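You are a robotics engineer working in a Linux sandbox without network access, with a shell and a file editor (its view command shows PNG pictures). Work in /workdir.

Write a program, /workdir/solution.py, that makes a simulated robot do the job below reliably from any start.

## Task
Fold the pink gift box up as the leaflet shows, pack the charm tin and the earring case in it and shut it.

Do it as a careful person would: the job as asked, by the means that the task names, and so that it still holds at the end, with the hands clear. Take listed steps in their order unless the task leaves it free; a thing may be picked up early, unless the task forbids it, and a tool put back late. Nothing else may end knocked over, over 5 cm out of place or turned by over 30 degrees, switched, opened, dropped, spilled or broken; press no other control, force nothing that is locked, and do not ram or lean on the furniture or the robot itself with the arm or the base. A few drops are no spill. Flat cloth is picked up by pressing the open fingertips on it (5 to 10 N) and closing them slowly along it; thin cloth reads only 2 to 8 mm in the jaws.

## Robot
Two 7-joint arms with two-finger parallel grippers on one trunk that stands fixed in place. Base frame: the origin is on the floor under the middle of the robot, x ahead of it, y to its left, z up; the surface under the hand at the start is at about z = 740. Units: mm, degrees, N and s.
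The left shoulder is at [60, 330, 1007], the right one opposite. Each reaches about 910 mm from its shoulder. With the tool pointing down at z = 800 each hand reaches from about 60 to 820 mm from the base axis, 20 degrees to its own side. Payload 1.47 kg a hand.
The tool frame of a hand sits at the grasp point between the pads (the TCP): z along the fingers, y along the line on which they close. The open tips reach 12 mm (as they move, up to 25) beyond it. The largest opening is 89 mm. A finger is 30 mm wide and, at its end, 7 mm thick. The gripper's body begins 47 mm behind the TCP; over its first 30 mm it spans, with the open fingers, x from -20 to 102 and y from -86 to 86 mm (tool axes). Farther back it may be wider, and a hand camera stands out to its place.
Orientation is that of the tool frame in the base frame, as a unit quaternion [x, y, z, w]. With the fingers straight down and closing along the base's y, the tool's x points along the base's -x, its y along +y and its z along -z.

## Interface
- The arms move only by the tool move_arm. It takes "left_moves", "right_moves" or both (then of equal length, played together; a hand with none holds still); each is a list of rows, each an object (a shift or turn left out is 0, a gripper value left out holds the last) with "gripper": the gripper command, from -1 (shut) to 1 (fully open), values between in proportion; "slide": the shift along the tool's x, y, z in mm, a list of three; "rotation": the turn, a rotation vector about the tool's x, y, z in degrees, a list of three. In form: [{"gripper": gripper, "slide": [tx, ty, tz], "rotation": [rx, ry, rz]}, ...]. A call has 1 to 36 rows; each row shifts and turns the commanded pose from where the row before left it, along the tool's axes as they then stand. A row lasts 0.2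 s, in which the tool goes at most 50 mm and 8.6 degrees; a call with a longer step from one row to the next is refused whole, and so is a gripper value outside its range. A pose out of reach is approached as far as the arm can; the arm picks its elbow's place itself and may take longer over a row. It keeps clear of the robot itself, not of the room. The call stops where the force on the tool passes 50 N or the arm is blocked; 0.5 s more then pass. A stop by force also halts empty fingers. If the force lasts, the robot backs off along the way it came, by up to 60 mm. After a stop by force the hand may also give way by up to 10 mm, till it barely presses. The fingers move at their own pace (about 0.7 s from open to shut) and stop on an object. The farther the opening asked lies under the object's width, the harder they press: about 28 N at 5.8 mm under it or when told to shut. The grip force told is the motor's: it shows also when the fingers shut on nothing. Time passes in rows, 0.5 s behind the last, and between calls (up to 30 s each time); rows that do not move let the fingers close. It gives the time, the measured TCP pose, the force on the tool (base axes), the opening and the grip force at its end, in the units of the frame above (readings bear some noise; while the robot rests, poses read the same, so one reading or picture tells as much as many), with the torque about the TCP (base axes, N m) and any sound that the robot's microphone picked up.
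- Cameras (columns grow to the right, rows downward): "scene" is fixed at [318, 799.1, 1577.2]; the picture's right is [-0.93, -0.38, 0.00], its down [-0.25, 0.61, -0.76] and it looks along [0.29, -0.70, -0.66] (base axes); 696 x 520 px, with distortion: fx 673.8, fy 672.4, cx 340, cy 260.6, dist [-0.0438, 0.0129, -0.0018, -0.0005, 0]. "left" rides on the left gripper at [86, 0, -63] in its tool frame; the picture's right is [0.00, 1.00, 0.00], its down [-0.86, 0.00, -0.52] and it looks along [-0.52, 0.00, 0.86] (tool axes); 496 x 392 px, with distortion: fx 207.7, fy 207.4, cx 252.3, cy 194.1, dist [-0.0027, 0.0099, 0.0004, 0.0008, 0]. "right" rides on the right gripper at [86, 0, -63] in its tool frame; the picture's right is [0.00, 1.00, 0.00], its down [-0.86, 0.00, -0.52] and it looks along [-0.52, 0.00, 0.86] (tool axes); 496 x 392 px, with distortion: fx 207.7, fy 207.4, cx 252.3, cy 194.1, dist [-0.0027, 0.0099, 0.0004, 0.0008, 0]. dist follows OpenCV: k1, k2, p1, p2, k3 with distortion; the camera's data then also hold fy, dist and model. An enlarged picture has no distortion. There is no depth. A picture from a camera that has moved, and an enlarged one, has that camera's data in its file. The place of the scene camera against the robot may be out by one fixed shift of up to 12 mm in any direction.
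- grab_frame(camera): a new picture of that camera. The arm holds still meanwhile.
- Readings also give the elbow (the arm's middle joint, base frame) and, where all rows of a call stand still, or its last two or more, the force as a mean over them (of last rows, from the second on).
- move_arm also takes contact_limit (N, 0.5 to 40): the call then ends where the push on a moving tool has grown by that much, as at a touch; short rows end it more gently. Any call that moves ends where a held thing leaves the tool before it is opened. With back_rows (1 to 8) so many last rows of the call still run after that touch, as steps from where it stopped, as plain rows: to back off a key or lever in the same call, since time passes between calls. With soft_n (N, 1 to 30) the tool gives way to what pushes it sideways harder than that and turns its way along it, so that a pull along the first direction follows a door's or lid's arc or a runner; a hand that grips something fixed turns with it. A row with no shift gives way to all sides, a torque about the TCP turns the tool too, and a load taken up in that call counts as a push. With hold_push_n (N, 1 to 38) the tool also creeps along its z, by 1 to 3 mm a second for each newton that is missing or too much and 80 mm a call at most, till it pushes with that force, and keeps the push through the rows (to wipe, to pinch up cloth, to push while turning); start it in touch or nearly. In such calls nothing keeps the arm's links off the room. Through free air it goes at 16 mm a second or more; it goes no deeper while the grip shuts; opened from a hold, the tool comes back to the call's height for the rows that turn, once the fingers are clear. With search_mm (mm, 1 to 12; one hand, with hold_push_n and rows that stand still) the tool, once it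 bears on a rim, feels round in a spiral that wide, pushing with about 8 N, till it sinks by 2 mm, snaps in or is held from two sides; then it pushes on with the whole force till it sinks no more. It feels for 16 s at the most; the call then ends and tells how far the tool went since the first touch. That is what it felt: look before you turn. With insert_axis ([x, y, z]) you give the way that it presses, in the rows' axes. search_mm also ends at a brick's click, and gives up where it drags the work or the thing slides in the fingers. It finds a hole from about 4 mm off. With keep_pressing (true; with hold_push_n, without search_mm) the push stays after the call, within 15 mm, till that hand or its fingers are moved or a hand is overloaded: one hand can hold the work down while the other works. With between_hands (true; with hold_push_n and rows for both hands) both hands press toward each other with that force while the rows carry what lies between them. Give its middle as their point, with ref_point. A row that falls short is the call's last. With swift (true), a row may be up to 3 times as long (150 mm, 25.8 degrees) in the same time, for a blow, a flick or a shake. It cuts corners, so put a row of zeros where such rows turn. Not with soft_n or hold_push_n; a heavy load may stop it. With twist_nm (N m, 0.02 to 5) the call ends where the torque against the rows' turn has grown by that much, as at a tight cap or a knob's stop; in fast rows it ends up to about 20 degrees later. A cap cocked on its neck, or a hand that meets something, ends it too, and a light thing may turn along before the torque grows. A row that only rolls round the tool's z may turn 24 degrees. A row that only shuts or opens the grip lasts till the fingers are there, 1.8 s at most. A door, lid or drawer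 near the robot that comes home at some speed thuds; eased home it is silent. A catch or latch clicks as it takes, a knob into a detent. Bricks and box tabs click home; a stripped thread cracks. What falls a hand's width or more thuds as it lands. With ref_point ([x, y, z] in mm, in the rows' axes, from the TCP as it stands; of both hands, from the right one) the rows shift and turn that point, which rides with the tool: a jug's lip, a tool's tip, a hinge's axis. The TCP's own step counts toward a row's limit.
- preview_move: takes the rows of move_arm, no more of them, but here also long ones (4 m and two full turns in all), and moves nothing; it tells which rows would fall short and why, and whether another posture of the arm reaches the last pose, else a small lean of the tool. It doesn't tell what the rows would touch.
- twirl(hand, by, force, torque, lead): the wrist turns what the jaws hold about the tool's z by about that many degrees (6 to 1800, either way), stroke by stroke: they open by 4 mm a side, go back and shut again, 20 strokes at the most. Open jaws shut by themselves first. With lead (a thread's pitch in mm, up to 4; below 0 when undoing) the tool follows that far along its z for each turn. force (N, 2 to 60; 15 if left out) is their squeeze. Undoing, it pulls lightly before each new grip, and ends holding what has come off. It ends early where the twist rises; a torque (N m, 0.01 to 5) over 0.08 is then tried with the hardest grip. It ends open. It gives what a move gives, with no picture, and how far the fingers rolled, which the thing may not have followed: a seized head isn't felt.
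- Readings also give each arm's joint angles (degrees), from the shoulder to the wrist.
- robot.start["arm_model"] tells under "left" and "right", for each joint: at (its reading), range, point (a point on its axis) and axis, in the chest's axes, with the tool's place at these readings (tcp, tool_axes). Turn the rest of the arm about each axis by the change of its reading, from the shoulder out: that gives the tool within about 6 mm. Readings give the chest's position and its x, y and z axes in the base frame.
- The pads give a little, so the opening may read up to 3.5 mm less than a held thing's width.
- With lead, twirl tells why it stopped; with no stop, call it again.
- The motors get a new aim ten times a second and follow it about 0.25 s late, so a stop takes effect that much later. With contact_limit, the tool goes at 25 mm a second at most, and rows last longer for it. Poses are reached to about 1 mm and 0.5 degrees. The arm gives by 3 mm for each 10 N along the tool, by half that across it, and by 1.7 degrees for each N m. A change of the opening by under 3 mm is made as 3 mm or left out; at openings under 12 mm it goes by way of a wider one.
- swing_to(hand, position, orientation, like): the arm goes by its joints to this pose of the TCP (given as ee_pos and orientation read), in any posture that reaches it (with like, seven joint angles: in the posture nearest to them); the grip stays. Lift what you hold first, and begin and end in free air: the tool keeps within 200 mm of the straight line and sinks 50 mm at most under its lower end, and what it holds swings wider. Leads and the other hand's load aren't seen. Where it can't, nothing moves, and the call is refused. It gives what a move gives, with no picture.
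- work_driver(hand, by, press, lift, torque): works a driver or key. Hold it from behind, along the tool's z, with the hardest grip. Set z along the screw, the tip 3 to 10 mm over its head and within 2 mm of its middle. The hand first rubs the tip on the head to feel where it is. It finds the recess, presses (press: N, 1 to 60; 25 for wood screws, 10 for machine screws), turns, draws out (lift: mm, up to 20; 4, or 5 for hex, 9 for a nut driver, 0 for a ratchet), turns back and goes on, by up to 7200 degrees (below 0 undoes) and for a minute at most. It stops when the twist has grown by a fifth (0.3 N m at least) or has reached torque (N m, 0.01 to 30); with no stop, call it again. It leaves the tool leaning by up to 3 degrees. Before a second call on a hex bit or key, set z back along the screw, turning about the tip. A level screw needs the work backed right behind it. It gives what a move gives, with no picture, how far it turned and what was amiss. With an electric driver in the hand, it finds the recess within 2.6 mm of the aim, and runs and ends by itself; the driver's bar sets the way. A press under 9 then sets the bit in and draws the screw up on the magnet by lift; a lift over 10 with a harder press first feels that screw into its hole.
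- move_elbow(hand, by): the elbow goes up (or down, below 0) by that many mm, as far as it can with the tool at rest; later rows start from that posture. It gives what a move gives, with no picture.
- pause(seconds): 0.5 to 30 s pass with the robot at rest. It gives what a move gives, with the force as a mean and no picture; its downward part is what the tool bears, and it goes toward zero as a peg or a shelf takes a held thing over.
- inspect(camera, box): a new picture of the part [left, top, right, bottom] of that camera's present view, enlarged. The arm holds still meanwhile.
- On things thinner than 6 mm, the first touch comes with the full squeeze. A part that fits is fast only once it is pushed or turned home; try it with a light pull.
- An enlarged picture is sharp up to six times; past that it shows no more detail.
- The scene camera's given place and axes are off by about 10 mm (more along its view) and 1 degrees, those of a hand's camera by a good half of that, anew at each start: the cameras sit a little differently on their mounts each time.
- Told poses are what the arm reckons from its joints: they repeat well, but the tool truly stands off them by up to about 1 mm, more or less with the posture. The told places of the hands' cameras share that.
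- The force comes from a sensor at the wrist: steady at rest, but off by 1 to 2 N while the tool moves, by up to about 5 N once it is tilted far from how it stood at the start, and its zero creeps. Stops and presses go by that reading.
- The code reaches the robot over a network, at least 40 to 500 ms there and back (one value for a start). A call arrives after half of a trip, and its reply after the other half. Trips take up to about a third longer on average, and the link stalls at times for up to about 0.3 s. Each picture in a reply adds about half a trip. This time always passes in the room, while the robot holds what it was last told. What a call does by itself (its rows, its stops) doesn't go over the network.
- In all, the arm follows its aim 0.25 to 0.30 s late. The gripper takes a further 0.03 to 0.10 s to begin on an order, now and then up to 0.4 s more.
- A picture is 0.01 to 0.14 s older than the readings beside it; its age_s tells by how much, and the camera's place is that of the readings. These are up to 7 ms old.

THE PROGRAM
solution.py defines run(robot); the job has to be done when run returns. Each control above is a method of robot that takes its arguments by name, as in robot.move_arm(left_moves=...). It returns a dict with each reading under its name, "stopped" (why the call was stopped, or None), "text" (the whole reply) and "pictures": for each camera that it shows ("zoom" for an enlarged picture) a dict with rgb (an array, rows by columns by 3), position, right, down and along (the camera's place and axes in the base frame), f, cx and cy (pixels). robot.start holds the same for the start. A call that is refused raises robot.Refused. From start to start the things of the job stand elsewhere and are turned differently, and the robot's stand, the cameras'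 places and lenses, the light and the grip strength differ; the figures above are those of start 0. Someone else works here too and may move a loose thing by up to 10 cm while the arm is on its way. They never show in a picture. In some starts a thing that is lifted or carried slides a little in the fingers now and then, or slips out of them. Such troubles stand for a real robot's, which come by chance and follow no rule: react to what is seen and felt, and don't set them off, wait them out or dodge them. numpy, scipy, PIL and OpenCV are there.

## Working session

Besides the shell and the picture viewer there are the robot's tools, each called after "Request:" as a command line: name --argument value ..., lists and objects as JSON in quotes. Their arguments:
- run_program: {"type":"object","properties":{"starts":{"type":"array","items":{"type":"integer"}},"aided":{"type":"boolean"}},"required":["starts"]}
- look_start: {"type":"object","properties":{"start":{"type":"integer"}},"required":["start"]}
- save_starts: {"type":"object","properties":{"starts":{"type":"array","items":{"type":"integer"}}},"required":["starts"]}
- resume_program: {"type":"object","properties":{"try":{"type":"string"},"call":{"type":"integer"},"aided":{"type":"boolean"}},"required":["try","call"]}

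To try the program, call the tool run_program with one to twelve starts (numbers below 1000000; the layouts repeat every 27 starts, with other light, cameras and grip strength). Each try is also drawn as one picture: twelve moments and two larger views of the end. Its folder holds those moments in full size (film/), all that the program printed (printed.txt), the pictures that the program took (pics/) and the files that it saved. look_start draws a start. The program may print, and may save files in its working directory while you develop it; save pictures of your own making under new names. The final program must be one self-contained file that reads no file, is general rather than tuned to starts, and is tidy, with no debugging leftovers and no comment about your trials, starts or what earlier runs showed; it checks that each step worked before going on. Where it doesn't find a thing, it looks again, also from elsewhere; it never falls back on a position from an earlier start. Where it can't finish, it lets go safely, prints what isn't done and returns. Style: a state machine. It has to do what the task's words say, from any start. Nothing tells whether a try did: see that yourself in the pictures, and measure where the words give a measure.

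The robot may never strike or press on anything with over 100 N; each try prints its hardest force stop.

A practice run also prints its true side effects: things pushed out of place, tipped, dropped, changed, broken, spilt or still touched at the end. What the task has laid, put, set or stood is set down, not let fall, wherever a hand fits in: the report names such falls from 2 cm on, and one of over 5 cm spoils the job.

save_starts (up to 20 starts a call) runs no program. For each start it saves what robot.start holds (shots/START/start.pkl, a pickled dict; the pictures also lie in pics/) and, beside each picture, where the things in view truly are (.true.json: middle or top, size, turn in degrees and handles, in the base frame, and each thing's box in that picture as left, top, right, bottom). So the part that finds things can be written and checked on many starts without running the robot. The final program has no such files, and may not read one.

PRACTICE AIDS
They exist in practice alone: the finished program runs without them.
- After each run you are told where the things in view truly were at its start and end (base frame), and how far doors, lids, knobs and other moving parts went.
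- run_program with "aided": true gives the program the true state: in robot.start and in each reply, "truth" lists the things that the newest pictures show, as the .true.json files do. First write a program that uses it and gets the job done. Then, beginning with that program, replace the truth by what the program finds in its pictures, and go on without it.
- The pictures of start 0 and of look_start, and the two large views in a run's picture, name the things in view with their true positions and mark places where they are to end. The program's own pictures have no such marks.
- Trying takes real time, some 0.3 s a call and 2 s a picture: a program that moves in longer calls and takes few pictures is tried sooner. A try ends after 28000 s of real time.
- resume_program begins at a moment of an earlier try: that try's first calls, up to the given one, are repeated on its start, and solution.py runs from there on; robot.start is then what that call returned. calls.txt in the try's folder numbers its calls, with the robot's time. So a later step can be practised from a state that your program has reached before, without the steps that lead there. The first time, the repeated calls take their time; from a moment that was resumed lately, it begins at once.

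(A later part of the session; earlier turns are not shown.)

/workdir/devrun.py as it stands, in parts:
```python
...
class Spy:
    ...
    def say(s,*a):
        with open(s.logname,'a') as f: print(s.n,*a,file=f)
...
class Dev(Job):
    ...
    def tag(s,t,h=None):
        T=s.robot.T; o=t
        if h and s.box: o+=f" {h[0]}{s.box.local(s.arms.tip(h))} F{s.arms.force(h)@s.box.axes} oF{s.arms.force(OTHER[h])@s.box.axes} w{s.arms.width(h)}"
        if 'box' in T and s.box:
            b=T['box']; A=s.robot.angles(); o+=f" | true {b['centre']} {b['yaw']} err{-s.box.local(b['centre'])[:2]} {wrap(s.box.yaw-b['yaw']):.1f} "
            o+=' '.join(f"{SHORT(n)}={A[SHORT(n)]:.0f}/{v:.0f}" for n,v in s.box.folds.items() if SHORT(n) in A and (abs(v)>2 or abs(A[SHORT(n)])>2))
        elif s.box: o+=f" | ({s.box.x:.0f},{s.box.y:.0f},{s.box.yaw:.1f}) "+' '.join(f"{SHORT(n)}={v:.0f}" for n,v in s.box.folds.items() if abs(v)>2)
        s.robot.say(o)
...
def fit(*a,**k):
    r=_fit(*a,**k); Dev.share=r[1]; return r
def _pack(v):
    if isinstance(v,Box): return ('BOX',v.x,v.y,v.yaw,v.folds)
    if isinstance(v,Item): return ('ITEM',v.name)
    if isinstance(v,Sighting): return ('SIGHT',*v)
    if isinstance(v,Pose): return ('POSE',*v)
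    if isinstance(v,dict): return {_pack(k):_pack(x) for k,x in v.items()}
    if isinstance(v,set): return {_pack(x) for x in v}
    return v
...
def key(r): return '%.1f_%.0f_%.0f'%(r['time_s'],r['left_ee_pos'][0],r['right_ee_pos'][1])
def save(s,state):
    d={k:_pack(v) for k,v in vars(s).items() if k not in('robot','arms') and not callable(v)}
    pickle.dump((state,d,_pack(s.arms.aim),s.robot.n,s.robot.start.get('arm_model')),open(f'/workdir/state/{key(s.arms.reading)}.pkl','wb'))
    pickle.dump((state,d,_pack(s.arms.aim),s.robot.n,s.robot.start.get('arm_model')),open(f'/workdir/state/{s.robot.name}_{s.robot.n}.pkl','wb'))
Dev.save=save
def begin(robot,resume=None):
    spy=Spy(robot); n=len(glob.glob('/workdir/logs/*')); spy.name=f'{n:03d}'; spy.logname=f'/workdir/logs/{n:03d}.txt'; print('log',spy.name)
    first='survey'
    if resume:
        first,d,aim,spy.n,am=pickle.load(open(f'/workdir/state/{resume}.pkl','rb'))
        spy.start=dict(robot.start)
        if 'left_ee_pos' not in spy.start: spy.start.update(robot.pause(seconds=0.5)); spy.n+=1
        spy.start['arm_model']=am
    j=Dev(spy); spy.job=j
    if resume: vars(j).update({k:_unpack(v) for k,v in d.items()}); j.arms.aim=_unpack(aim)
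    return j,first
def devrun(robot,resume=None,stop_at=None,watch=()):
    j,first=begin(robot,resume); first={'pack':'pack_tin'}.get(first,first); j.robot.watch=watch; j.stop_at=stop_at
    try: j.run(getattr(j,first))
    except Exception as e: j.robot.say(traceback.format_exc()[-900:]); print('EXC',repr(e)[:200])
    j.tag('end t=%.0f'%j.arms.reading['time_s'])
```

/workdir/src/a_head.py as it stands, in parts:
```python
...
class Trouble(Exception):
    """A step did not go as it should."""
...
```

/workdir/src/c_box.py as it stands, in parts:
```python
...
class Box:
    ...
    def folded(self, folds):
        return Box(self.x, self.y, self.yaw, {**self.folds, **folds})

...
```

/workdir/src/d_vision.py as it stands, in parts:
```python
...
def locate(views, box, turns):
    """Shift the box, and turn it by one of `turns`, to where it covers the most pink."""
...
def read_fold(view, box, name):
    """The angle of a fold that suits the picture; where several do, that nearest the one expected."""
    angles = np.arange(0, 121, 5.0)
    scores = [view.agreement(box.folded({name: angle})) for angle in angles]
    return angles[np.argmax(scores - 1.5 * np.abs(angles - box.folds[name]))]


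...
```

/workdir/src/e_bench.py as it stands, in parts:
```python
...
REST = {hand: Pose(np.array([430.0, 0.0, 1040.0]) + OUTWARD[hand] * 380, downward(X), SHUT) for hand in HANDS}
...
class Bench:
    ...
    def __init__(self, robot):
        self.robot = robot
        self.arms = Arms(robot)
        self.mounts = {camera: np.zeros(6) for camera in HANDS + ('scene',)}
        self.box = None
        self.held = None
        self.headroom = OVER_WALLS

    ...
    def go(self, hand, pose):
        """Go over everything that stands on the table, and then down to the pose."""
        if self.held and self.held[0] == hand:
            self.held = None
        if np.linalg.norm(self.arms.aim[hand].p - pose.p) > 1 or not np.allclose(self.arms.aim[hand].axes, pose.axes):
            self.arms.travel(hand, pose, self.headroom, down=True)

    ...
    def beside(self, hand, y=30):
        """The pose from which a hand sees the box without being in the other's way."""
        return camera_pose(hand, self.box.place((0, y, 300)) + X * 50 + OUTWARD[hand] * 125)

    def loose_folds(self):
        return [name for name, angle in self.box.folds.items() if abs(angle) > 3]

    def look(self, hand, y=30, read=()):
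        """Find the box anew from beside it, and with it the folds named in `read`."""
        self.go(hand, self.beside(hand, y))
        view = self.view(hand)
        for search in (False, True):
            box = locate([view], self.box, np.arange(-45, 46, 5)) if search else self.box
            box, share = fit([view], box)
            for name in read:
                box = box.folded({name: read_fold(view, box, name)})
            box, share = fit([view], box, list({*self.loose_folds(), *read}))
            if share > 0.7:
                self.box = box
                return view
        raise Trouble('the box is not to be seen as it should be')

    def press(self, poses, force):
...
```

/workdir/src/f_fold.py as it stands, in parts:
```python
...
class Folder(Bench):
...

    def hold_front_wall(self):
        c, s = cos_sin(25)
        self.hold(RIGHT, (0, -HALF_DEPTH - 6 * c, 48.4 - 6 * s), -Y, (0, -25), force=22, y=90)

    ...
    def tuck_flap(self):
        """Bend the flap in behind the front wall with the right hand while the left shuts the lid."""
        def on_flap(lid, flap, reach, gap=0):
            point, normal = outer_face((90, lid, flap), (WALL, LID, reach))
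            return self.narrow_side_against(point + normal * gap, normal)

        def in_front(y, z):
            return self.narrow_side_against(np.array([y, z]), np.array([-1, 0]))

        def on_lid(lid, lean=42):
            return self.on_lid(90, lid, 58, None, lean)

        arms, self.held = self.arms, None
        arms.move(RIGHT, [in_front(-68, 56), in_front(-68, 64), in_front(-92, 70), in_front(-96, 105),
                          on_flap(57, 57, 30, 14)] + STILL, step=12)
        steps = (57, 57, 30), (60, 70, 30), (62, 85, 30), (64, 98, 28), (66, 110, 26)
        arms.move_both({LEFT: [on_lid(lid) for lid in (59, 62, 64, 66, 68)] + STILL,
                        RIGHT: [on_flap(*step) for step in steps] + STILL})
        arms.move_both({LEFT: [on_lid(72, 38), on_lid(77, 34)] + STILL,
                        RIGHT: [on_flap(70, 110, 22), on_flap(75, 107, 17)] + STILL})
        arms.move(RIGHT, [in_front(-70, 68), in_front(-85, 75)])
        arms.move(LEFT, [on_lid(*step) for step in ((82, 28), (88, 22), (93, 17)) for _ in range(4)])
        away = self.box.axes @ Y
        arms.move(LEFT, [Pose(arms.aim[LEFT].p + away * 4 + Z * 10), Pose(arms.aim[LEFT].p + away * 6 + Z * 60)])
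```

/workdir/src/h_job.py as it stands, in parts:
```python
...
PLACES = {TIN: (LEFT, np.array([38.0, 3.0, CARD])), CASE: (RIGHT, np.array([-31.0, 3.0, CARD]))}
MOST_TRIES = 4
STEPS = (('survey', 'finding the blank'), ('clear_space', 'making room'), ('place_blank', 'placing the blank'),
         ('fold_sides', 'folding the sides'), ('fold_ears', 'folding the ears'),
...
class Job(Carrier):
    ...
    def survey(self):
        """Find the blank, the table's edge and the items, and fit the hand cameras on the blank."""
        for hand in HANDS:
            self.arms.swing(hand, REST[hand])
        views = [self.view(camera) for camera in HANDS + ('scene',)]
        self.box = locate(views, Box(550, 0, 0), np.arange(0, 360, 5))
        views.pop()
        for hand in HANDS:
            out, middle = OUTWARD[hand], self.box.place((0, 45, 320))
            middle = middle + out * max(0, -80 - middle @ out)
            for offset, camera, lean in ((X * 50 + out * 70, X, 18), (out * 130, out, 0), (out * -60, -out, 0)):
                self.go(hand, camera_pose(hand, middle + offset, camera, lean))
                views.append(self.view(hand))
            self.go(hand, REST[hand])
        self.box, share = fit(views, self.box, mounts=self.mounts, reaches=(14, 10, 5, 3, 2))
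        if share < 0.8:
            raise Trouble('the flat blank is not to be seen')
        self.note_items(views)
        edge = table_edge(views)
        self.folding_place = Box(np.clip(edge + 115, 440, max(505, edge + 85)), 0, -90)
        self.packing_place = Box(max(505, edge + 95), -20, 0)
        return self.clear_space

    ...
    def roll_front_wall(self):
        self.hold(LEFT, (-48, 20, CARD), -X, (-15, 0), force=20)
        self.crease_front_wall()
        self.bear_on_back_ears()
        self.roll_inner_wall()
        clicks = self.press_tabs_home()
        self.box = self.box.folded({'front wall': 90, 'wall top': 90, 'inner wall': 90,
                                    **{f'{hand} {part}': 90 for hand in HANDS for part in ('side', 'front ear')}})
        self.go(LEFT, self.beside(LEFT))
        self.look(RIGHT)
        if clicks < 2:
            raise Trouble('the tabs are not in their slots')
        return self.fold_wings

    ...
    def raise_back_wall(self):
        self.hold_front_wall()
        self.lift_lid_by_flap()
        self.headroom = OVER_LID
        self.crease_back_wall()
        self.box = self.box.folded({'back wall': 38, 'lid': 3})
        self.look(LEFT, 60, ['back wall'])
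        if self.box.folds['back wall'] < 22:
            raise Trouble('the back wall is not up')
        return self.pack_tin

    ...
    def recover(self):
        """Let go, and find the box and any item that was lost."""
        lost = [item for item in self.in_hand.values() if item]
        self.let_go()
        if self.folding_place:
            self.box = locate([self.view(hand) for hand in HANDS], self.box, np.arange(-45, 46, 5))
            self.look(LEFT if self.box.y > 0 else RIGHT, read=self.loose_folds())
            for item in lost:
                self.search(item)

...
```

View /workdir/my/a.png

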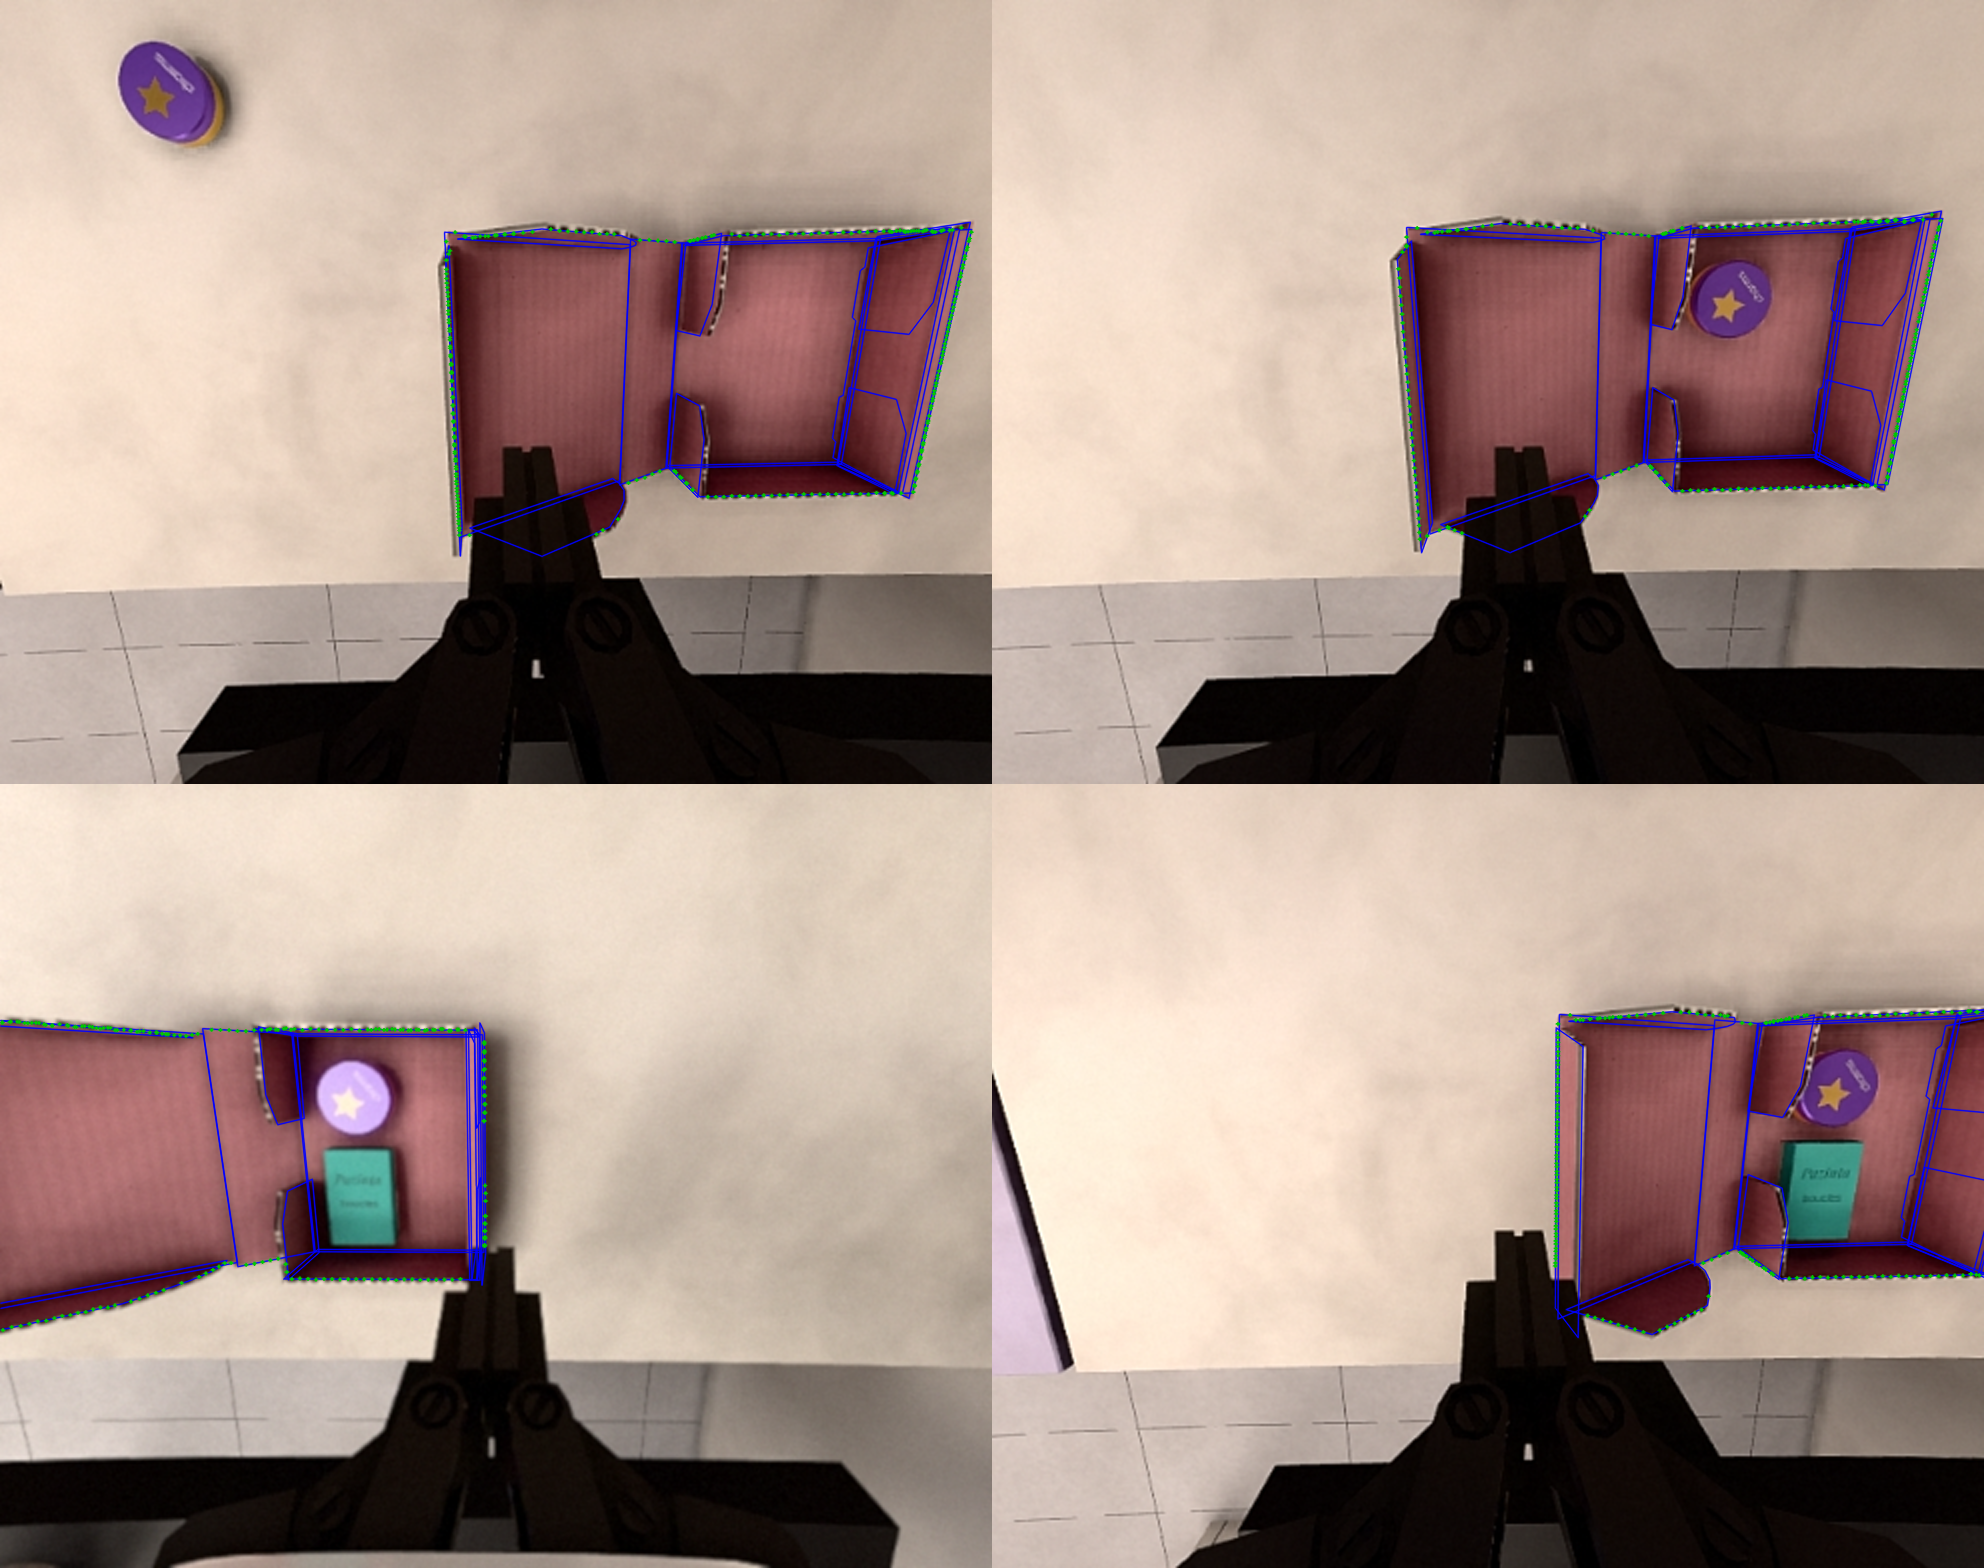

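```bash
cd /workdir; cat > sub.py <<'E'
def sub(f,a,b,n=1):
    f='/workdir/'+f; s=open(f).read(); assert s.count(a)>=1,(f,a); open(f,'w').write(s.replace(a,b,n))
E
python3 - <<'E'
from sub import sub
sub('src/e_bench.py','''        return [name for name, angle in self.box.folds.items() if abs(angle) > 3]

    def look(self, hand, y=30, read=()):
        """Find the box anew from beside it, and with it the folds named in `read`."""
        self.go(hand, self.beside(hand, y))
        view = self.view(hand)
        for search in (False, True):
            box = locate([view], self.box, np.arange(-45, 46, 5)) if search else self.box
            box, share = fit([view], box)
            for name in read:
                box = box.folded({name: read_fold(view, box, name)})
            box, share = fit([view], box, list({*self.loose_folds(), *read}))
            if share > 0.7:
                self.box = box
                return view
        raise Trouble('the box is not to be seen as it should be')
''','''        return [name for name, angle in self.box.folds.items() if abs(angle) > 3 and name not in self.locked]

    def look(self, hand, y=30, read=()):
        """Find the box anew from beside it, and with it the folds named in `read`."""
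        def match(box):
            box, _ = fit([view], box)
            for name in read:
                box = box.folded({name: read_fold(view, box, name)})
            return fit([view], box, sorted({*self.loose_folds(), *read}))

        self.go(hand, self.beside(hand, y))
        view = self.view(hand)
        box, share = match(self.box)
        if share < 0.85:
            other, other_share = match(locate([view], self.box, np.arange(-45, 46, 5)))
            if other_share > share + 0.03:
                box, share = other, other_share
        if share < 0.7:
            raise Trouble('the box is not to be seen as it should be')
        self.box = box
        return view
''')
sub('src/e_bench.py','''        self.held = None
        self.headroom''','''        self.locked = {}
        self.held = None
        self.headroom''')
sub('src/h_job.py','''        self.box = self.box.folded({'front wall': 90, 'wall top': 90, 'inner wall': 90,
                                    **{f'{hand} {part}': 90 for hand in HANDS for part in ('side', 'front ear')}})
''','''        self.box, self.locked = self.box.folded(TRAY), TRAY
''')
sub('src/h_job.py','''MOST_TRIES = 4
''','''TRAY = {'front wall': 89.5, 'wall top': 90.5, 'inner wall': 89, 'left side': 91, 'right side': 91,
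        **{f'{side} {end} ear': 90 for side in SIDE for end in ('front', 'back')}}
MOST_TRIES = 4
''')
sub('src/h_job.py','''            self.box = locate([self.view(hand) for hand in HANDS], self.box, np.arange(-45, 46, 5))
            self.look(LEFT if self.box.y > 0 else RIGHT, read=self.loose_folds())
''','''            for hand in HANDS:
                self.look(hand, read=self.loose_folds())
                self.go(hand, REST[hand])
''')
sub('src/f_fold.py','((82, 28), (88, 22), (93, 17))','((82, 28), (87, 22), (90, 18))')
sub('src/f_fold.py','''    def hold_front_wall(self):''','''    def hold_front_wall(self, y):''')
sub('src/f_fold.py','force=22, y=90)','force=22, y=y)')
sub('src/h_job.py','''self.hold_front_wall()
        self.lift''','''self.hold_front_wall(90)
        self.lift''')
sub('src/h_job.py','''self.hold_front_wall()
        self.lower''','''self.hold_front_wall(20)
        self.lower''')
sub('devrun.py',"""n=len(glob.glob('/workdir/logs/*')); spy.name=f'{n:03d}'; spy.logname=f'/workdir/logs/{n:03d}.txt'; print('log',spy.name)""","""n=len(glob.glob('/workdir/logs/*'))
    while True:
        try: os.close(os.open(f'/workdir/logs/{n:03d}.txt',os.O_CREAT|os.O_EXCL)); break
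        except FileExistsError: n+=1
    spy.name=f'{n:03d}'; spy.logname=f'/workdir/logs/{n:03d}.txt'; print('log',spy.name); spy.say(os.getcwd(),time.ctime())""")
sub('devrun.py',"j.tag('end t=%.0f'%j.arms.reading['time_s'])","j.tag('end t=%.0f %s'%(j.arms.reading['time_s'],time.ctime()))")
sub('devrun.py',"""    pickle.dump((state,d,_pack(s.arms.aim),s.robot.n,s.robot.start.get('arm_model')),open(f'/workdir/state/{key(s.arms.reading)}.pkl','wb'))\n""","")
E
cat > lg <<'E'
#!/bin/bash
f=logs/$(printf %03d $((10#$1))).txt
sed 's/true \[[^]]*\]//' $f | sed -E 's/ (FW|WT|IW|RS|LS|RFE|LFE|RBE|LBE)=(88|89|90|91)\/(89|90|91)//g; s/array//g; s/\[ +/[/g; s/ +/ /g' | tail -${2:-60} | cut -c1-${3:-200}
E
cat > sm <<'E'
#!/bin/bash
# summary of logs
for n in "$@"; do f=logs/$(printf %03d $((10#$n))).txt; echo "--- $n $(head -1 $f)"; grep -E 'TROUBLE|!!|Traceback|Error|end t|stop .*(passed|blocked)' $f | sed 's/true \[[^]]*\]//' | sed -E 's/ (FW|WT|IW|RS|LS|RFE|LFE|RBE|LBE)=(88|89|90|91)\/(89|90|91)//g; s/array//g; s/\[ +/[/g; s/ +/ /g'| cut -c1-210; done
E
chmod +x sm
cat > solution.py <<'E'
exec(open('/workdir/devrun.py').read())
def run(robot): devrun(robot)
E
python3 -c "exec(open('/workdir/devrun.py').read())"
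```

```text
(no output)
```

Request:
run_program --starts '[0,22,19,14]' --aided true

```text
start 0: the program ran to its end; ended at 89 s after 48 calls; force stops 0; side effects: none; picture: runs/057_start0/film.png
truly, at the start (base frame, mm): pink gift box middle [689.0, 12.0, 741.0], turned 39.0 degrees; charm tin middle [753.0, 349.0, 748.0], turned 38.0 degrees; pink gift box inside top [687.0, 14.0, 743.0], turned 39.0 degrees; earring case middle [634.0, -217.0, 748.0], turned 26.0 degrees; pink gift box left side middle [606.0, -56.0, 741.0], turned to -0.0 degrees (shut 90.0, open 0.0); pink gift box left back ear middle [548.0, 15.0, 741.0], turned to 0.0 degrees (shut 90.0, open 0.0); pink gift box left front ear middle [665.0, -127.0, 741.0], turned to -0.0 degrees (shut 90.0, open 0.0); pink gift box left lid wing middle [499.0, 92.0, 741.0], turned to 0.0 degrees (shut 90.0, open 0.0)
truly, at the end (base frame, mm): pink gift box middle [689.0, 12.0, 741.0], turned 39.0 degrees; charm tin middle [753.0, 349.0, 748.0], turned 38.0 degrees; pink gift box inside top [687.0, 14.0, 743.0], turned 39.0 degrees; earring case middle [634.0, -217.0, 748.0], turned 26.0 degrees; pink gift box lid flap middle [522.0, 215.0, 741.0], turned to 0.0 degrees (shut 90.0, open 0.0); pink gift box lid middle [575.0, 151.0, 741.0], turned to -0.0 degrees (shut 90.0, open 0.0); pink gift box right lid wing middle [647.0, 214.0, 741.0], turned to 0.0 degrees (shut 90.0, open 0.0); pink gift box left lid wing middle [499.0, 92.0, 741.0], turned to 0.0 degrees (shut 90.0, open 0.0)
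truly, parts that move: pink gift box left side turns from 90 (shut) to 0 (open) degrees: -0 at the start, -0 to -0 on the way, -0 at the end; pink gift box left back ear turns from 90 (shut) to 0 (open) degrees: 0 at the start, 0 to 0 on the way, 0 at the end; pink gift box left front ear turns from 90 (shut) to 0 (open) degrees: -0 at the start, -0 to -0 on the way, -0 at the end; pink gift box left lid wing turns from 90 (shut) to 0 (open) degrees: 0 at the start, 0 to 0 on the way, 0 at the end; pink gift box lid flap turns from 90 (shut) to 0 (open) degrees: 0 at the start, 0 to 0 on the way, 0 at the end; pink gift box lid turns from 90 (shut) to 0 (open) degrees: -0 at the start, -0 to -0 on the way, -0 at the end; pink gift box right lid wing turns from 90 (shut) to 0 (open) degrees: 0 at the start, 0 to 0 on the way, 0 at the end; pink gift box back wall turns from 90 (shut) to 0 (open) degrees: -0 at the start, -0 to -0 on the way, -0 at the end
log 015
survey: a pose is out of reach
survey: a pose is out of reach
survey: a pose is out of reach
survey: a pose is out of reach
Not done: finding the blank; making room; placing the blank; folding the sides; folding the ears; locking the front wall; folding the lid's wings; turning the box; folding the flap; raising the back wall; packing the charm tin; packing the earring case; shutting the lid

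start 22: the program ran to its end; ended at 763 s after 324 calls; force stops 0; side effects: none; picture: runs/057_start22/film.png
truly, at the start (base frame, mm): pink gift box middle [579.0, 7.0, 741.0], turned -118.0 degrees; charm tin middle [659.0, 333.0, 748.0], turned 169.0 degrees; pink gift box inside top [581.0, 6.0, 743.0], turned -118.0 degrees; earring case middle [596.0, -252.0, 748.0], turned 14.0 degrees; pink gift box right side middle [530.0, -88.0, 741.0], turned to -0.0 degrees (shut 90.0, open 0.0); pink gift box right back ear middle [611.0, -131.0, 741.0], turned to 0.0 degrees (shut 90.0, open 0.0); pink gift box right front ear middle [448.0, -45.0, 741.0], turned to -0.0 degrees (shut 90.0, open 0.0); pink gift box right lid wing middle [696.0, -163.0, 741.0], turned to 0.0 degrees (shut 90.0, open 0.0); pink gift box back wall middle [661.0, -36.0, 741.0], turned to -0.0 degrees (shut 90.0, open 0.0); pink gift box lid middle [738.0, -76.0, 741.0], turned to -0.0 degrees (shut 90.0, open 0.0); pink gift box front wall middle [498.0, 49.0, 741.0], turned to -0.0 degrees (shut 90.0, open 0.0); pink gift box wall top middle [472.0, 63.0, 741.0], turned to -0.0 degrees (shut 90.0, open 0.0); pink gift box inner wall middle [447.0, 76.0, 741.0], turned to -0.0 degrees (shut 90.0, open 0.0); pink gift box lid flap middle [811.0, -115.0, 741.0], turned to 0.0 degrees (shut 90.0, open 0.0); pink gift box left side middle [629.0, 102.0, 741.0], turned to -0.0 degrees (shut 90.0, open 0.0); pink gift box left back ear middle [710.0, 59.0, 741.0], turned to 0.0 degrees (shut 90.0, open 0.0)
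truly, at the end (base frame, mm): pink gift box inside top [519.0, -24.0, 743.0], turned 0.0 degrees; pink gift box wall top middle [519.0, -89.0, 792.0], turned to 91.0 degrees (shut 90.0, open 0.0); pink gift box front wall middle [519.0, -92.0, 767.0], turned to 89.4 degrees (shut 90.0, open 0.0); pink gift box inner wall middle [519.0, -85.0, 767.0], turned to 88.2 degrees (shut 90.0, open 0.0); pink gift box lid flap middle [519.0, -81.0, 771.0], turned to 87.0 degrees (shut 90.0, open 0.0); pink gift box back wall middle [520.0, 42.0, 767.0], turned to 87.5 degrees (shut 90.0, open 0.0); pink gift box left lid wing middle [443.0, -21.0, 773.0], turned to 92.9 degrees (shut 90.0, open 0.0); pink gift box lid middle [519.0, -19.0, 792.0], turned to 92.7 degrees (shut 90.0, open 0.0); pink gift box left side middle [438.0, -25.0, 767.0], turned to 90.4 degrees (shut 90.0, open 0.0)
truly, parts that move: pink gift box right side turns from 90 (shut) to 0 (open) degrees: -0 at the start, -0 to 135.7 on the way, 90.4 at the end; pink gift box right back ear turns from 90 (shut) to 0 (open) degrees: 0 at the start, -2.2 to 172 on the way, 89.5 at the end; pink gift box right front ear turns from 90 (shut) to 0 (open) degrees: -0 at the start, -2.2 to 152.3 on the way, 89.6 at the end; pink gift box right lid wing turns from 90 (shut) to 0 (open) degrees: 0 at the start, 0 to 172 on the way, 92.2 at the end; pink gift box back wall turns from 90 (shut) to 0 (open) degrees: -0 at the start, -0.6 to 90.5 on the way, 87.5 at the end; pink gift box lid turns from 90 (shut) to 0 (open) degrees: -0 at the start, -0.1 to 92.7 on the way, 92.7 at the end; pink gift box front wall turns from 90 (shut) to 0 (open) degrees: -0 at the start, -0 to 90.5 on the way, 89.4 at the end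; pink gift box wall top turns from 90 (shut) to 0 (open) degrees: -0 at the start, -0 to 97.5 on the way, 91 at the end
log 016
clear_space: a finger came down on the earring case

start 19: the program ran to its end; ended at 739 s after 265 calls; force stops 0; side effects: none; picture: runs/057_start19/film.png
truly, at the start (base frame, mm): pink gift box middle [508.0, -231.0, 741.0], turned 101.0 degrees; charm tin middle [513.0, 83.0, 748.0], turned 98.0 degrees; pink gift box inside top [506.0, -232.0, 743.0], turned 101.0 degrees; earring case middle [510.0, -455.0, 748.0], turned 105.0 degrees; pink gift box left back ear middle [439.0, -354.0, 741.0], turned to 0.0 degrees (shut 90.0, open 0.0); pink gift box left side middle [529.0, -337.0, 741.0], turned to -0.0 degrees (shut 90.0, open 0.0); pink gift box left lid wing middle [348.0, -361.0, 741.0], turned to 0.0 degrees (shut 90.0, open 0.0); pink gift box right back ear middle [397.0, -144.0, 741.0], turned to 0.0 degrees (shut 90.0, open 0.0); pink gift box right side middle [487.0, -126.0, 741.0], turned to -0.0 degrees (shut 90.0, open 0.0); pink gift box left front ear middle [620.0, -318.0, 741.0], turned to -0.0 degrees (shut 90.0, open 0.0); pink gift box right lid wing middle [310.0, -173.0, 741.0], turned to 0.0 degrees (shut 90.0, open 0.0); pink gift box back wall middle [417.0, -250.0, 741.0], turned to -0.0 degrees (shut 90.0, open 0.0); pink gift box right front ear middle [578.0, -108.0, 741.0], turned to -0.0 degrees (shut 90.0, open 0.0); pink gift box lid middle [332.0, -267.0, 741.0], turned to -0.0 degrees (shut 90.0, open 0.0); pink gift box front wall middle [598.0, -213.0, 741.0], turned to -0.0 degrees (shut 90.0, open 0.0); pink gift box lid flap middle [251.0, -283.0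, 741.0], turned to -0.0 degrees (shut 90.0, open 0.0)
truly, at the end (base frame, mm): pink gift box middle [503.0, -20.0, 742.0], turned 0.0 degrees; charm tin middle [552.0, 381.0, 748.0], turned 98.0 degrees; pink gift box inside top [503.0, -18.0, 743.0], turned 0.0 degrees; earring case middle [701.0, -439.0, 748.0], turned 105.0 degrees; pink gift box lid flap middle [502.0, 242.0, 742.0], turned to 0.3 degrees (shut 90.0, open 0.0); pink gift box left lid wing middle [426.0, 162.0, 760.0], turned to 93.5 degrees (shut 90.0, open 0.0); pink gift box lid middle [502.0, 159.0, 742.0], turned to 0.0 degrees (shut 90.0, open 0.0); pink gift box right lid wing middle [578.0, 162.0, 760.0], turned to 94.0 degrees (shut 90.0, open 0.0); pink gift box wall top middle [503.0, -84.0, 793.0], turned to 86.2 degrees (shut 90.0, open 0.0); pink gift box left front ear middle [450.0, -84.0, 767.0], turned to 89.6 degrees (shut 90.0, open 0.0); pink gift box front wall middle [503.0, -87.0, 767.0], turned to 89.4 degrees (shut 90.0, open 0.0); pink gift box inner wall middle [503.0, -80.0, 768.0], turned to 93.0 degrees (shut 90.0, open 0.0); pink gift box right front ear middle [556.0, -83.0, 767.0], turned to 89.6 degrees (shut 90.0, open 0.0); pink gift box left back ear middle [449.0, 43.0, 767.0], turned to 90.5 degrees (shut 90.0, open 0.0); pink gift box back wall middle [502.0, 72.0, 742.0], turned to -0.0 degrees (shut 90.0, open 0.0)
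truly, parts that move: pink gift box left back ear turns from 90 (shut) to 0 (open) degrees: 0 at the start, -2 to 172 on the way, 90.5 at the end; pink gift box left side turns from 90 (shut) to 0 (open) degrees: -0 at the start, -0 to 135.5 on the way, 89.1 at the end; pink gift box left lid wing turns from 90 (shut) to 0 (open) degrees: 0 at the start, 0 to 172 on the way, 93.5 at the end; pink gift box right back ear turns from 90 (shut) to 0 (open) degrees: 0 at the start, -2 to 172 on the way, 91.6 at the end; pink gift box right side turns from 90 (shut) to 0 (open) degrees: -0 at the start, -0 to 135.7 on the way, 89.1 at the end; pink gift box left front ear turns from 90 (shut) to 0 (open) degrees: -0 at the start, -2 to 150.2 on the way, 89.6 at the end; pink gift box right lid wing turns from 90 (shut) to 0 (open) degrees: 0 at the start, 0 to 172 on the way, 94 at the end; pink gift box back wall turns from 90 (shut) to 0 (open) degrees: -0 at the start, -0.2 to 0.1 on the way, -0 at the end
log 014
turn_box: the box is not to be seen as it should be
turn_box: the box is not to be seen as it should be
turn_box: the box is not to be seen as it should be
turn_box: the box is not to be seen as it should be
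Not done: turning the box; folding the flap; raising the back wall; packing the charm tin; packing the earring case; shutting the lid

start 14: the program ran to its end; ended at 618 s after 228 calls; force stops 0; side effects: none; picture: runs/057_start14/film.png
truly, at the start (base frame, mm): pink gift box middle [548.0, 218.0, 741.0], turned -151.0 degrees; charm tin middle [729.0, 436.0, 748.0], turned -84.0 degrees; pink gift box inside top [549.0, 216.0, 743.0], turned -151.0 degrees; earring case middle [643.0, -162.0, 748.0], turned 108.0 degrees; pink gift box inner wall middle [475.0, 349.0, 741.0], turned to -0.0 degrees (shut 90.0, open 0.0); pink gift box wall top middle [489.0, 324.0, 741.0], turned to -0.0 degrees (shut 90.0, open 0.0); pink gift box front wall middle [503.0, 298.0, 741.0], turned to -0.0 degrees (shut 90.0, open 0.0); pink gift box left front ear middle [597.0, 351.0, 741.0], turned to -0.0 degrees (shut 90.0, open 0.0); pink gift box right front ear middle [410.0, 246.0, 741.0], turned to -0.0 degrees (shut 90.0, open 0.0); pink gift box left side middle [642.0, 270.0, 741.0], turned to -0.0 degrees (shut 90.0, open 0.0); pink gift box right side middle [455.0, 166.0, 741.0], turned to -0.0 degrees (shut 90.0, open 0.0); pink gift box back wall middle [593.0, 137.0, 741.0], turned to -0.0 degrees (shut 90.0, open 0.0); pink gift box left back ear middle [687.0, 190.0, 741.0], turned to 0.0 degrees (shut 90.0, open 0.0); pink gift box right back ear middle [500.0, 86.0, 741.0], turned to 0.0 degrees (shut 90.0, open 0.0); pink gift box lid middle [636.0, 61.0, 741.0], turned to -0.0 degrees (shut 90.0, open 0.0); pink gift box left lid wing middle [721.0, 106.0, 741.0], turned to 0.0 degrees (shut 90.0, open 0.0)
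truly, at the end (base frame, mm): pink gift box middle [507.0, -25.0, 742.0], turned 0.0 degrees; charm tin middle [729.0, 436.0, 748.0], turned -84.0 degrees; pink gift box inside top [507.0, -23.0, 743.0], turned 0.0 degrees; earring case middle [700.0, -245.0, 748.0], turned 107.0 degrees; pink gift box lid flap middle [507.0, 226.0, 760.0], turned to 61.4 degrees (shut 90.0, open 0.0); pink gift box left lid wing middle [431.0, 158.0, 760.0], turned to 93.9 degrees (shut 90.0, open 0.0); pink gift box lid middle [507.0, 155.0, 742.0], turned to 0.2 degrees (shut 90.0, open 0.0); pink gift box right lid wing middle [583.0, 157.0, 760.0], turned to 93.2 degrees (shut 90.0, open 0.0); pink gift box wall top middle [507.0, -88.0, 793.0], turned to 89.4 degrees (shut 90.0, open 0.0); pink gift box front wall middle [507.0, -91.0, 767.0], turned to 89.4 degrees (shut 90.0, open 0.0); pink gift box inner wall middle [507.0, -84.0, 767.0], turned to 89.8 degrees (shut 90.0, open 0.0); pink gift box right front ear middle [559.0, -88.0, 767.0], turned to 89.6 degrees (shut 90.0, open 0.0); pink gift box left back ear middle [453.0, 38.0, 768.0], turned to 90.9 degrees (shut 90.0, open 0.0); pink gift box back wall middle [507.0, 68.0, 742.0], turned to -0.2 degrees (shut 90.0, open 0.0); pink gift box left side middle [425.0, -24.0, 767.0], turned to 89.2 degrees (shut 90.0, open 0.0)
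truly, parts that move: pink gift box inner wall turns from 90 (shut) to 0 (open) degrees: -0 at the start, -0 to 109.4 on the way, 89.8 at the end; pink gift box wall top turns from 90 (shut) to 0 (open) degrees: -0 at the start, -0 to 97.6 on the way, 89.4 at the end; pink gift box front wall turns from 90 (shut) to 0 (open) degrees: -0 at the start, -0 to 90.2 on the way, 89.4 at the end; pink gift box left front ear turns from 90 (shut) to 0 (open) degrees: -0 at the start, -1.8 to 154.1 on the way, 89.6 at the end; pink gift box right front ear turns from 90 (shut) to 0 (open) degrees: -0 at the start, -0 to 155.4 on the way, 89.6 at the end; pink gift box left side turns from 90 (shut) to 0 (open) degrees: -0 at the start, -0 to 135.5 on the way, 89.2 at the end; pink gift box right side turns from 90 (shut) to 0 (open) degrees: -0 at the start, -0 to 134.1 on the way, 89.2 at the end; pink gift box back wall turns from 90 (shut) to 0 (open) degrees: -0 at the start, -0.6 to 0.2 on the way, -0.2 at the end
log 017
raise_back_wall: the box is not to be seen as it should be
raise_back_wall: the box is not to be seen as it should be
raise_back_wall: the box is not to be seen as it should be
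raise_back_wall: the box is not to be seen as it should be
Not done: raising the back wall; packing the charm tin; packing the earring case; shutting the lid
```

```bash
cd /workdir; ./sm 14 15 16 17; ./lg 15 12
```

```text
--- 14 0 /workdir/runs/057_start19 Sun Dec 27 14:16:36 2026
190 !! heard: click, click
239 look TROUBLE the box is not to be seen as it should be | 0.0 err[1. 1.] 0.0 RW=94/91 RBE=92/90 LW=94/94
239 turn_box TROUBLE the box is not to be seen as it should be | 0.0 err[1. 1.] 0.0 RW=94/91 RBE=92/90 LW=94/94
257 look TROUBLE the box is not to be seen as it should be | 0.0 err[2. -0.] 0.0 WT=86/90 IW=93/89 RW=94/93 RBE=92/90 LW=94/95
257 turn_box TROUBLE the box is not to be seen as it should be | 0.0 err[2. -0.] 0.0 WT=86/90 IW=93/89 RW=94/93 RBE=92/90 LW=94/95
261 look TROUBLE the box is not to be seen as it should be | 0.0 err[2. -0.] 0.0 WT=86/90 IW=93/89 RW=94/93 RBE=92/90 LW=94/95
261 recover TROUBLE the box is not to be seen as it should be | 0.0 err[2. -0.] 0.0 WT=86/90 IW=93/89 RW=94/93 RBE=92/90 LW=94/95
264 look TROUBLE the box is not to be seen as it should be | 0.0 err[2. -0.] 0.0 WT=86/90 IW=93/89 RW=94/93 RBE=92/90 LW=94/95
264 recover TROUBLE the box is not to be seen as it should be | 0.0 err[2. -0.] 0.0 WT=86/90 IW=93/89 RW=94/93 RBE=92/90 LW=94/95
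265 end t=739 Sun Dec 27 14:39:04 2026 | 0.0 err[2. -0.] 0.0 WT=86/90 IW=93/89 RW=94/93 RBE=92/90 LW=94/95
--- 15 0 /workdir/runs/057_start0 Sun Dec 27 14:16:40 2026
10 !! left hand out of reach, approached as far as the arm can: row 12 (row 12: the arm is stretched; short by 2.0 mm and 5.0 
10 survey TROUBLE a pose is out of reach | 39.0 err[-11. -55.8] -4.0 
22 !! left hand out of reach, approached as far as the arm can: row 12 (row 12: the arm is stretched; short by 2.0 mm and 4.0 
22 survey TROUBLE a pose is out of reach | 39.0 err[-11. -55.8] -4.0 
34 !! left hand out of reach, approached as far as the arm can: row 12 (row 12: the arm is stretched; short by 1.0 mm and 5.0 
34 survey TROUBLE a pose is out of reach | 39.0 err[-11. -55.8] -4.0 
46 !! left hand out of reach, approached as far as the arm can: row 12 (row 12: the arm is stretched; short by 2.0 mm and 5.0 
46 survey TROUBLE a pose is out of reach | 39.0 err[-11. -55.8] -4.0 
48 end t=89 Sun Dec 27 14:19:00 2026 | 39.0 err[-11. -55.8] -4.0 
--- 16 0 /workdir/runs/057_start22 Sun Dec 27 14:16:40 2026
35 take TROUBLE a finger came down on the earring case | -118.0 err[-0.5 0.6] 0.2 
35 clear_space TROUBLE a finger came down on the earring case | -118.0 err[-0.5 0.6] 0.2 
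188 !! heard: click, click
324 end t=763 Sun Dec 27 14:40:51 2026 | 0.0 err[1.1 -0.4] -0.0 BW=88/86 LID=93/93 F=87/88 RW=92/93 LW=93/93
--- 17 0 /workdir/runs/057_start14 Sun Dec 27 14:16:40 2026
140 !! heard: click, click
216 look TROUBLE the box is not to be seen as it should be | 0.0 err[2.6 6.9] 0.4 F=62/66 RW=93/91 LW=94/97
216 raise_back_wall TROUBLE the box is not to be seen as it should be | 0.0 err[2.6 6.9] 0.4 F=62/66 RW=93/91 LW=94/97
221 look TROUBLE the box is not to be seen as it should be | 0.0 err[2.6 6.9] 0.4 F=61/66 RW=93/91 LW=94/97
221 recover TROUBLE the box is not to be seen as it should be | 0.0 err[2.6 6.9] 0.4 F=61/66 RW=93/91 LW=94/97
224 look TROUBLE the box is not to be seen as it should be | 0.0 err[2.6 6.9] 0.4 F=61/66 RW=93/91 LW=94/97
224 recover TROUBLE the box is not to be seen as it should be | 0.0 err[2.6 6.9] 0.4 F=61/66 RW=93/91 LW=94/97
227 look TROUBLE the box is not to be seen as it should be | 0.0 err[2.6 6.9] 0.4 F=61/66 RW=93/91 LW=94/97
227 recover TROUBLE the box is not to be seen as it should be | 0.0 err[2.6 6.9] 0.4 F=61/66 RW=93/91 LW=94/97
228 end t=618 Sun Dec 27 14:35:33 2026 | 0.0 err[2.6 6.9] 0.4 F=61/66 RW=93/91 LW=94/97
10 !! left hand out of reach, approached as far as the arm can: row 12 (row 12: the arm is stretched; short by 2.0 mm and 5.0 
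10 survey TROUBLE a pose is out of reach | 39.0 err[-11. -55.8] -4.0 
12 recover | 39.0 err[-11. -55.8] -4.0 
22 !! left hand out of reach, approached as far as the arm can: row 12 (row 12: the arm is stretched; short by 2.0 mm and 4.0 
22 survey TROUBLE a pose is out of reach | 39.0 err[-11. -55.8] -4.0 
24 recover | 39.0 err[-11. -55.8] -4.0 
34 !! left hand out of reach, approached as far as the arm can: row 12 (row 12: the arm is stretched; short by 1.0 mm and 5.0 
34 survey TROUBLE a pose is out of reach | 39.0 err[-11. -55.8] -4.0 
36 recover | 39.0 err[-11. -55.8] -4.0 
46 !! left hand out of reach, approached as far as the arm can: row 12 (row 12: the arm is stretched; short by 2.0 mm and 5.0 
46 survey TROUBLE a pose is out of reach | 39.0 err[-11. -55.8] -4.0 
48 end t=89 Sun Dec 27 14:19:00 2026 | 39.0 err[-11. -55.8] -4.0 
```

```bash
cd /workdir; grep -E ' look |==' logs/014.txt | cut -c1-22 | tr '\n' ';'; echo; grep -E ' look |==' logs/017.txt | cut -c1-22| tr '\n' ';'; echo;  grep -E ' look ' logs/016.txt | cut -c1-14| tr '\n' ';'; echo; sed -n '2,12p' logs/016.txt | cut -c1-330; ls runs/057_start19/pics | grep png | tail -6;  ls runs/057_start14/pics | grep png | tail -6; ls runs/057_start22/pics | grep png | head -16
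```

```text
19 == survey P1 440.0 ;43 == clear_space -> p;46 look 1.00 | true [5;54 == place_blank -> p;57 look 1.00 | true [5;65 == place_blank -> p;68 look 1.00 | true [4;75 == place_blank -> p;78 look 1.00 | true [4;85 == place_blank -> p;88 look 1.00 | true [4;96 == place_blank -> p;99 look 1.00 | true [4;106 == place_blank -> ;109 look 1.00 | true [;109 == place_blank -> ;114 look 0.91 | true [;123 look 0.90 | true [;128 look 0.91 | true [;137 look 0.91 | true [;137 == fold_sides -> f;145 look 0.89 | true [;150 look 0.88 | true [;158 look 0.88 | true [;164 look 0.96 | true [;164 == fold_ears -> ro;168 look 0.89 | true [;195 look 0.76 | true [;195 == roll_front_wall;201 look 0.90 | true [;211 look 0.91 | true [;217 look 0.97 | true [;228 look 0.97 | true [;228 == fold_wings -> t;231 look 0.82 | true [;239 look TROUBLE the b;243 look 0.73 | true [;246 look 0.79 | true [;249 look 0.72 | true [;257 look TROUBLE the b;261 look TROUBLE the b;264 look TROUBLE the b;
19 == survey P1 491.0 ;31 == clear_space -> p;34 look 1.00 | true [5;41 == place_blank -> p;44 look 0.99 | true [5;51 == place_blank -> p;54 look 1.00 | true [4;54 == place_blank -> f;59 look 0.92 | true [4;68 look 0.91 | true [4;74 look 0.91 | true [4;83 look 0.92 | true [4;83 == fold_sides -> fo;91 look 0.91 | true [4;97 look 0.88 | true [4;105 look 0.90 | true [;111 look 0.96 | true [;111 == fold_ears -> ro;117 look 0.88 | true [;145 look 0.82 | true [;145 == roll_front_wall;151 look 0.89 | true [;167 look 0.85 | true [;173 look 0.87 | true [;183 look 0.87 | true [;183 == fold_wings -> t;186 look 0.86 | true [;194 look 0.70 | true [;194 == turn_box -> fol;201 look 0.70 | true [;210 look 0.78 | true [;210 == fold_flap -> ra;216 look TROUBLE the b;221 look TROUBLE the b;224 look TROUBLE the b;227 look TROUBLE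 the b;
40 look 1.00 |;43 look 1.00 |;61 look 1.00 |;71 look 1.00 |;81 look 1.00 |;91 look 1.00 |;101 look 1.00 ;107 look 0.91 ;116 look 0.92 ;122 look 0.92 ;131 look 0.90 ;139 look 0.88 ;145 look 0.90 ;153 look 0.89 ;159 look 0.96 ;164 look 0.89 ;193 look 0.88 ;199 look 0.84 ;209 look 0.87 ;216 look 0.88 ;226 look 0.88 ;229 look 0.90 ;237 look 0.89 ;243 look 0.87 ;252 look 0.89 ;258 look 0.82 ;267 look 0.74 ;286 look 0.81 ;304 look 0.91 ;310 look 0.80 ;323 look 0.76 ;
19 == survey P1 511.0 [ 0.4 -0.1  0.2  5.2  1.5 -1.8] [ 0.  -0.2  0.5  7.7  0.5  0. ] -> clear_space | true [579.0, 7.0, 741.0] -118.0 err[-0.5  0.6] 0.2 
24 take[('charm', array([658.7, 333.5]), 3.8, [659.0, 333.0, 749.0]), ('earri', array([ 595.7, -256.3]), 0.2, [596.0, -252.0, 748.0])] l[-324.7  -83.9    2.9] F[-0.1  0.1  0. ] oF[ 0.2 -0.1  0.2] w49.7 | true [579.0, 7.0, 741.0] -118.0 err[-0.5  0.6] 0.2 
28    stop stopped in row 7 (left hand): the force on the tool changed 
30 set_down[('charm', array([686., 350.]), 0, [687.0, 349.0, 748.0]), ('earri', array([ 595.7, -256.3]), 0.2, [596.0, -252.0, 748.0])] l[-352.2  -65.8   80.4] F[-0.  -0.  -0.2] oF[ 0.1 -0.2  0.1] w72.4 | true [579.0, 7.0, 741.0] -118.0 err[-0.5  0.6] 0.2 
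35    stop stopped in row 1 (right hand): the force on the tool changed
35 take TROUBLE a finger came down on the earring case | true [579.0, 7.0, 741.0] -118.0 err[-0.5  0.6] 0.2 
35 clear_space TROUBLE a finger came down on the earring case | true [579.0, 7.0, 741.0] -118.0 err[-0.5  0.6] 0.2 
40 look 1.00 | true [579.0, 7.0, 741.0] -118.0 err[-0.6  0.5] 0.6 
43 look 1.00 | true [579.0, 7.0, 741.0] -118.0 err[-0.5  1. ] 0.1 
44 recover | true [579.0, 7.0, 741.0] -118.0 err[-0.5  1. ] 0.1 
51 take[('charm', array([686., 350.]), 0, [687.0, 349.0, 748.0]), ('earri', array([ 564. , -290.3]), 5.2, [563.0, -292.0, 749.0])] r[271.2 124.4   3.9] F[0.1 0.1 0.3] oF[ 0. -0. -0.] w45.4 | true [579.0, 7.0, 741.0] -118.0 err[-0.5  1. ] 0.1 
289_left.png
292_right.png
295_right.png
304_left.png
308_left.png
311_left.png
241_left.png
251_left.png
258_left.png
263_left.png
266_left.png
270_left.png
000_left.png
000_right.png
000_scene.png
004_left.png
005_right.png
006_scene.png
008_left.png
011_left.png
014_left.png
018_right.png
020_right.png
023_right.png
027_left.png
042_right.png
051_left.png
055_right.png
```

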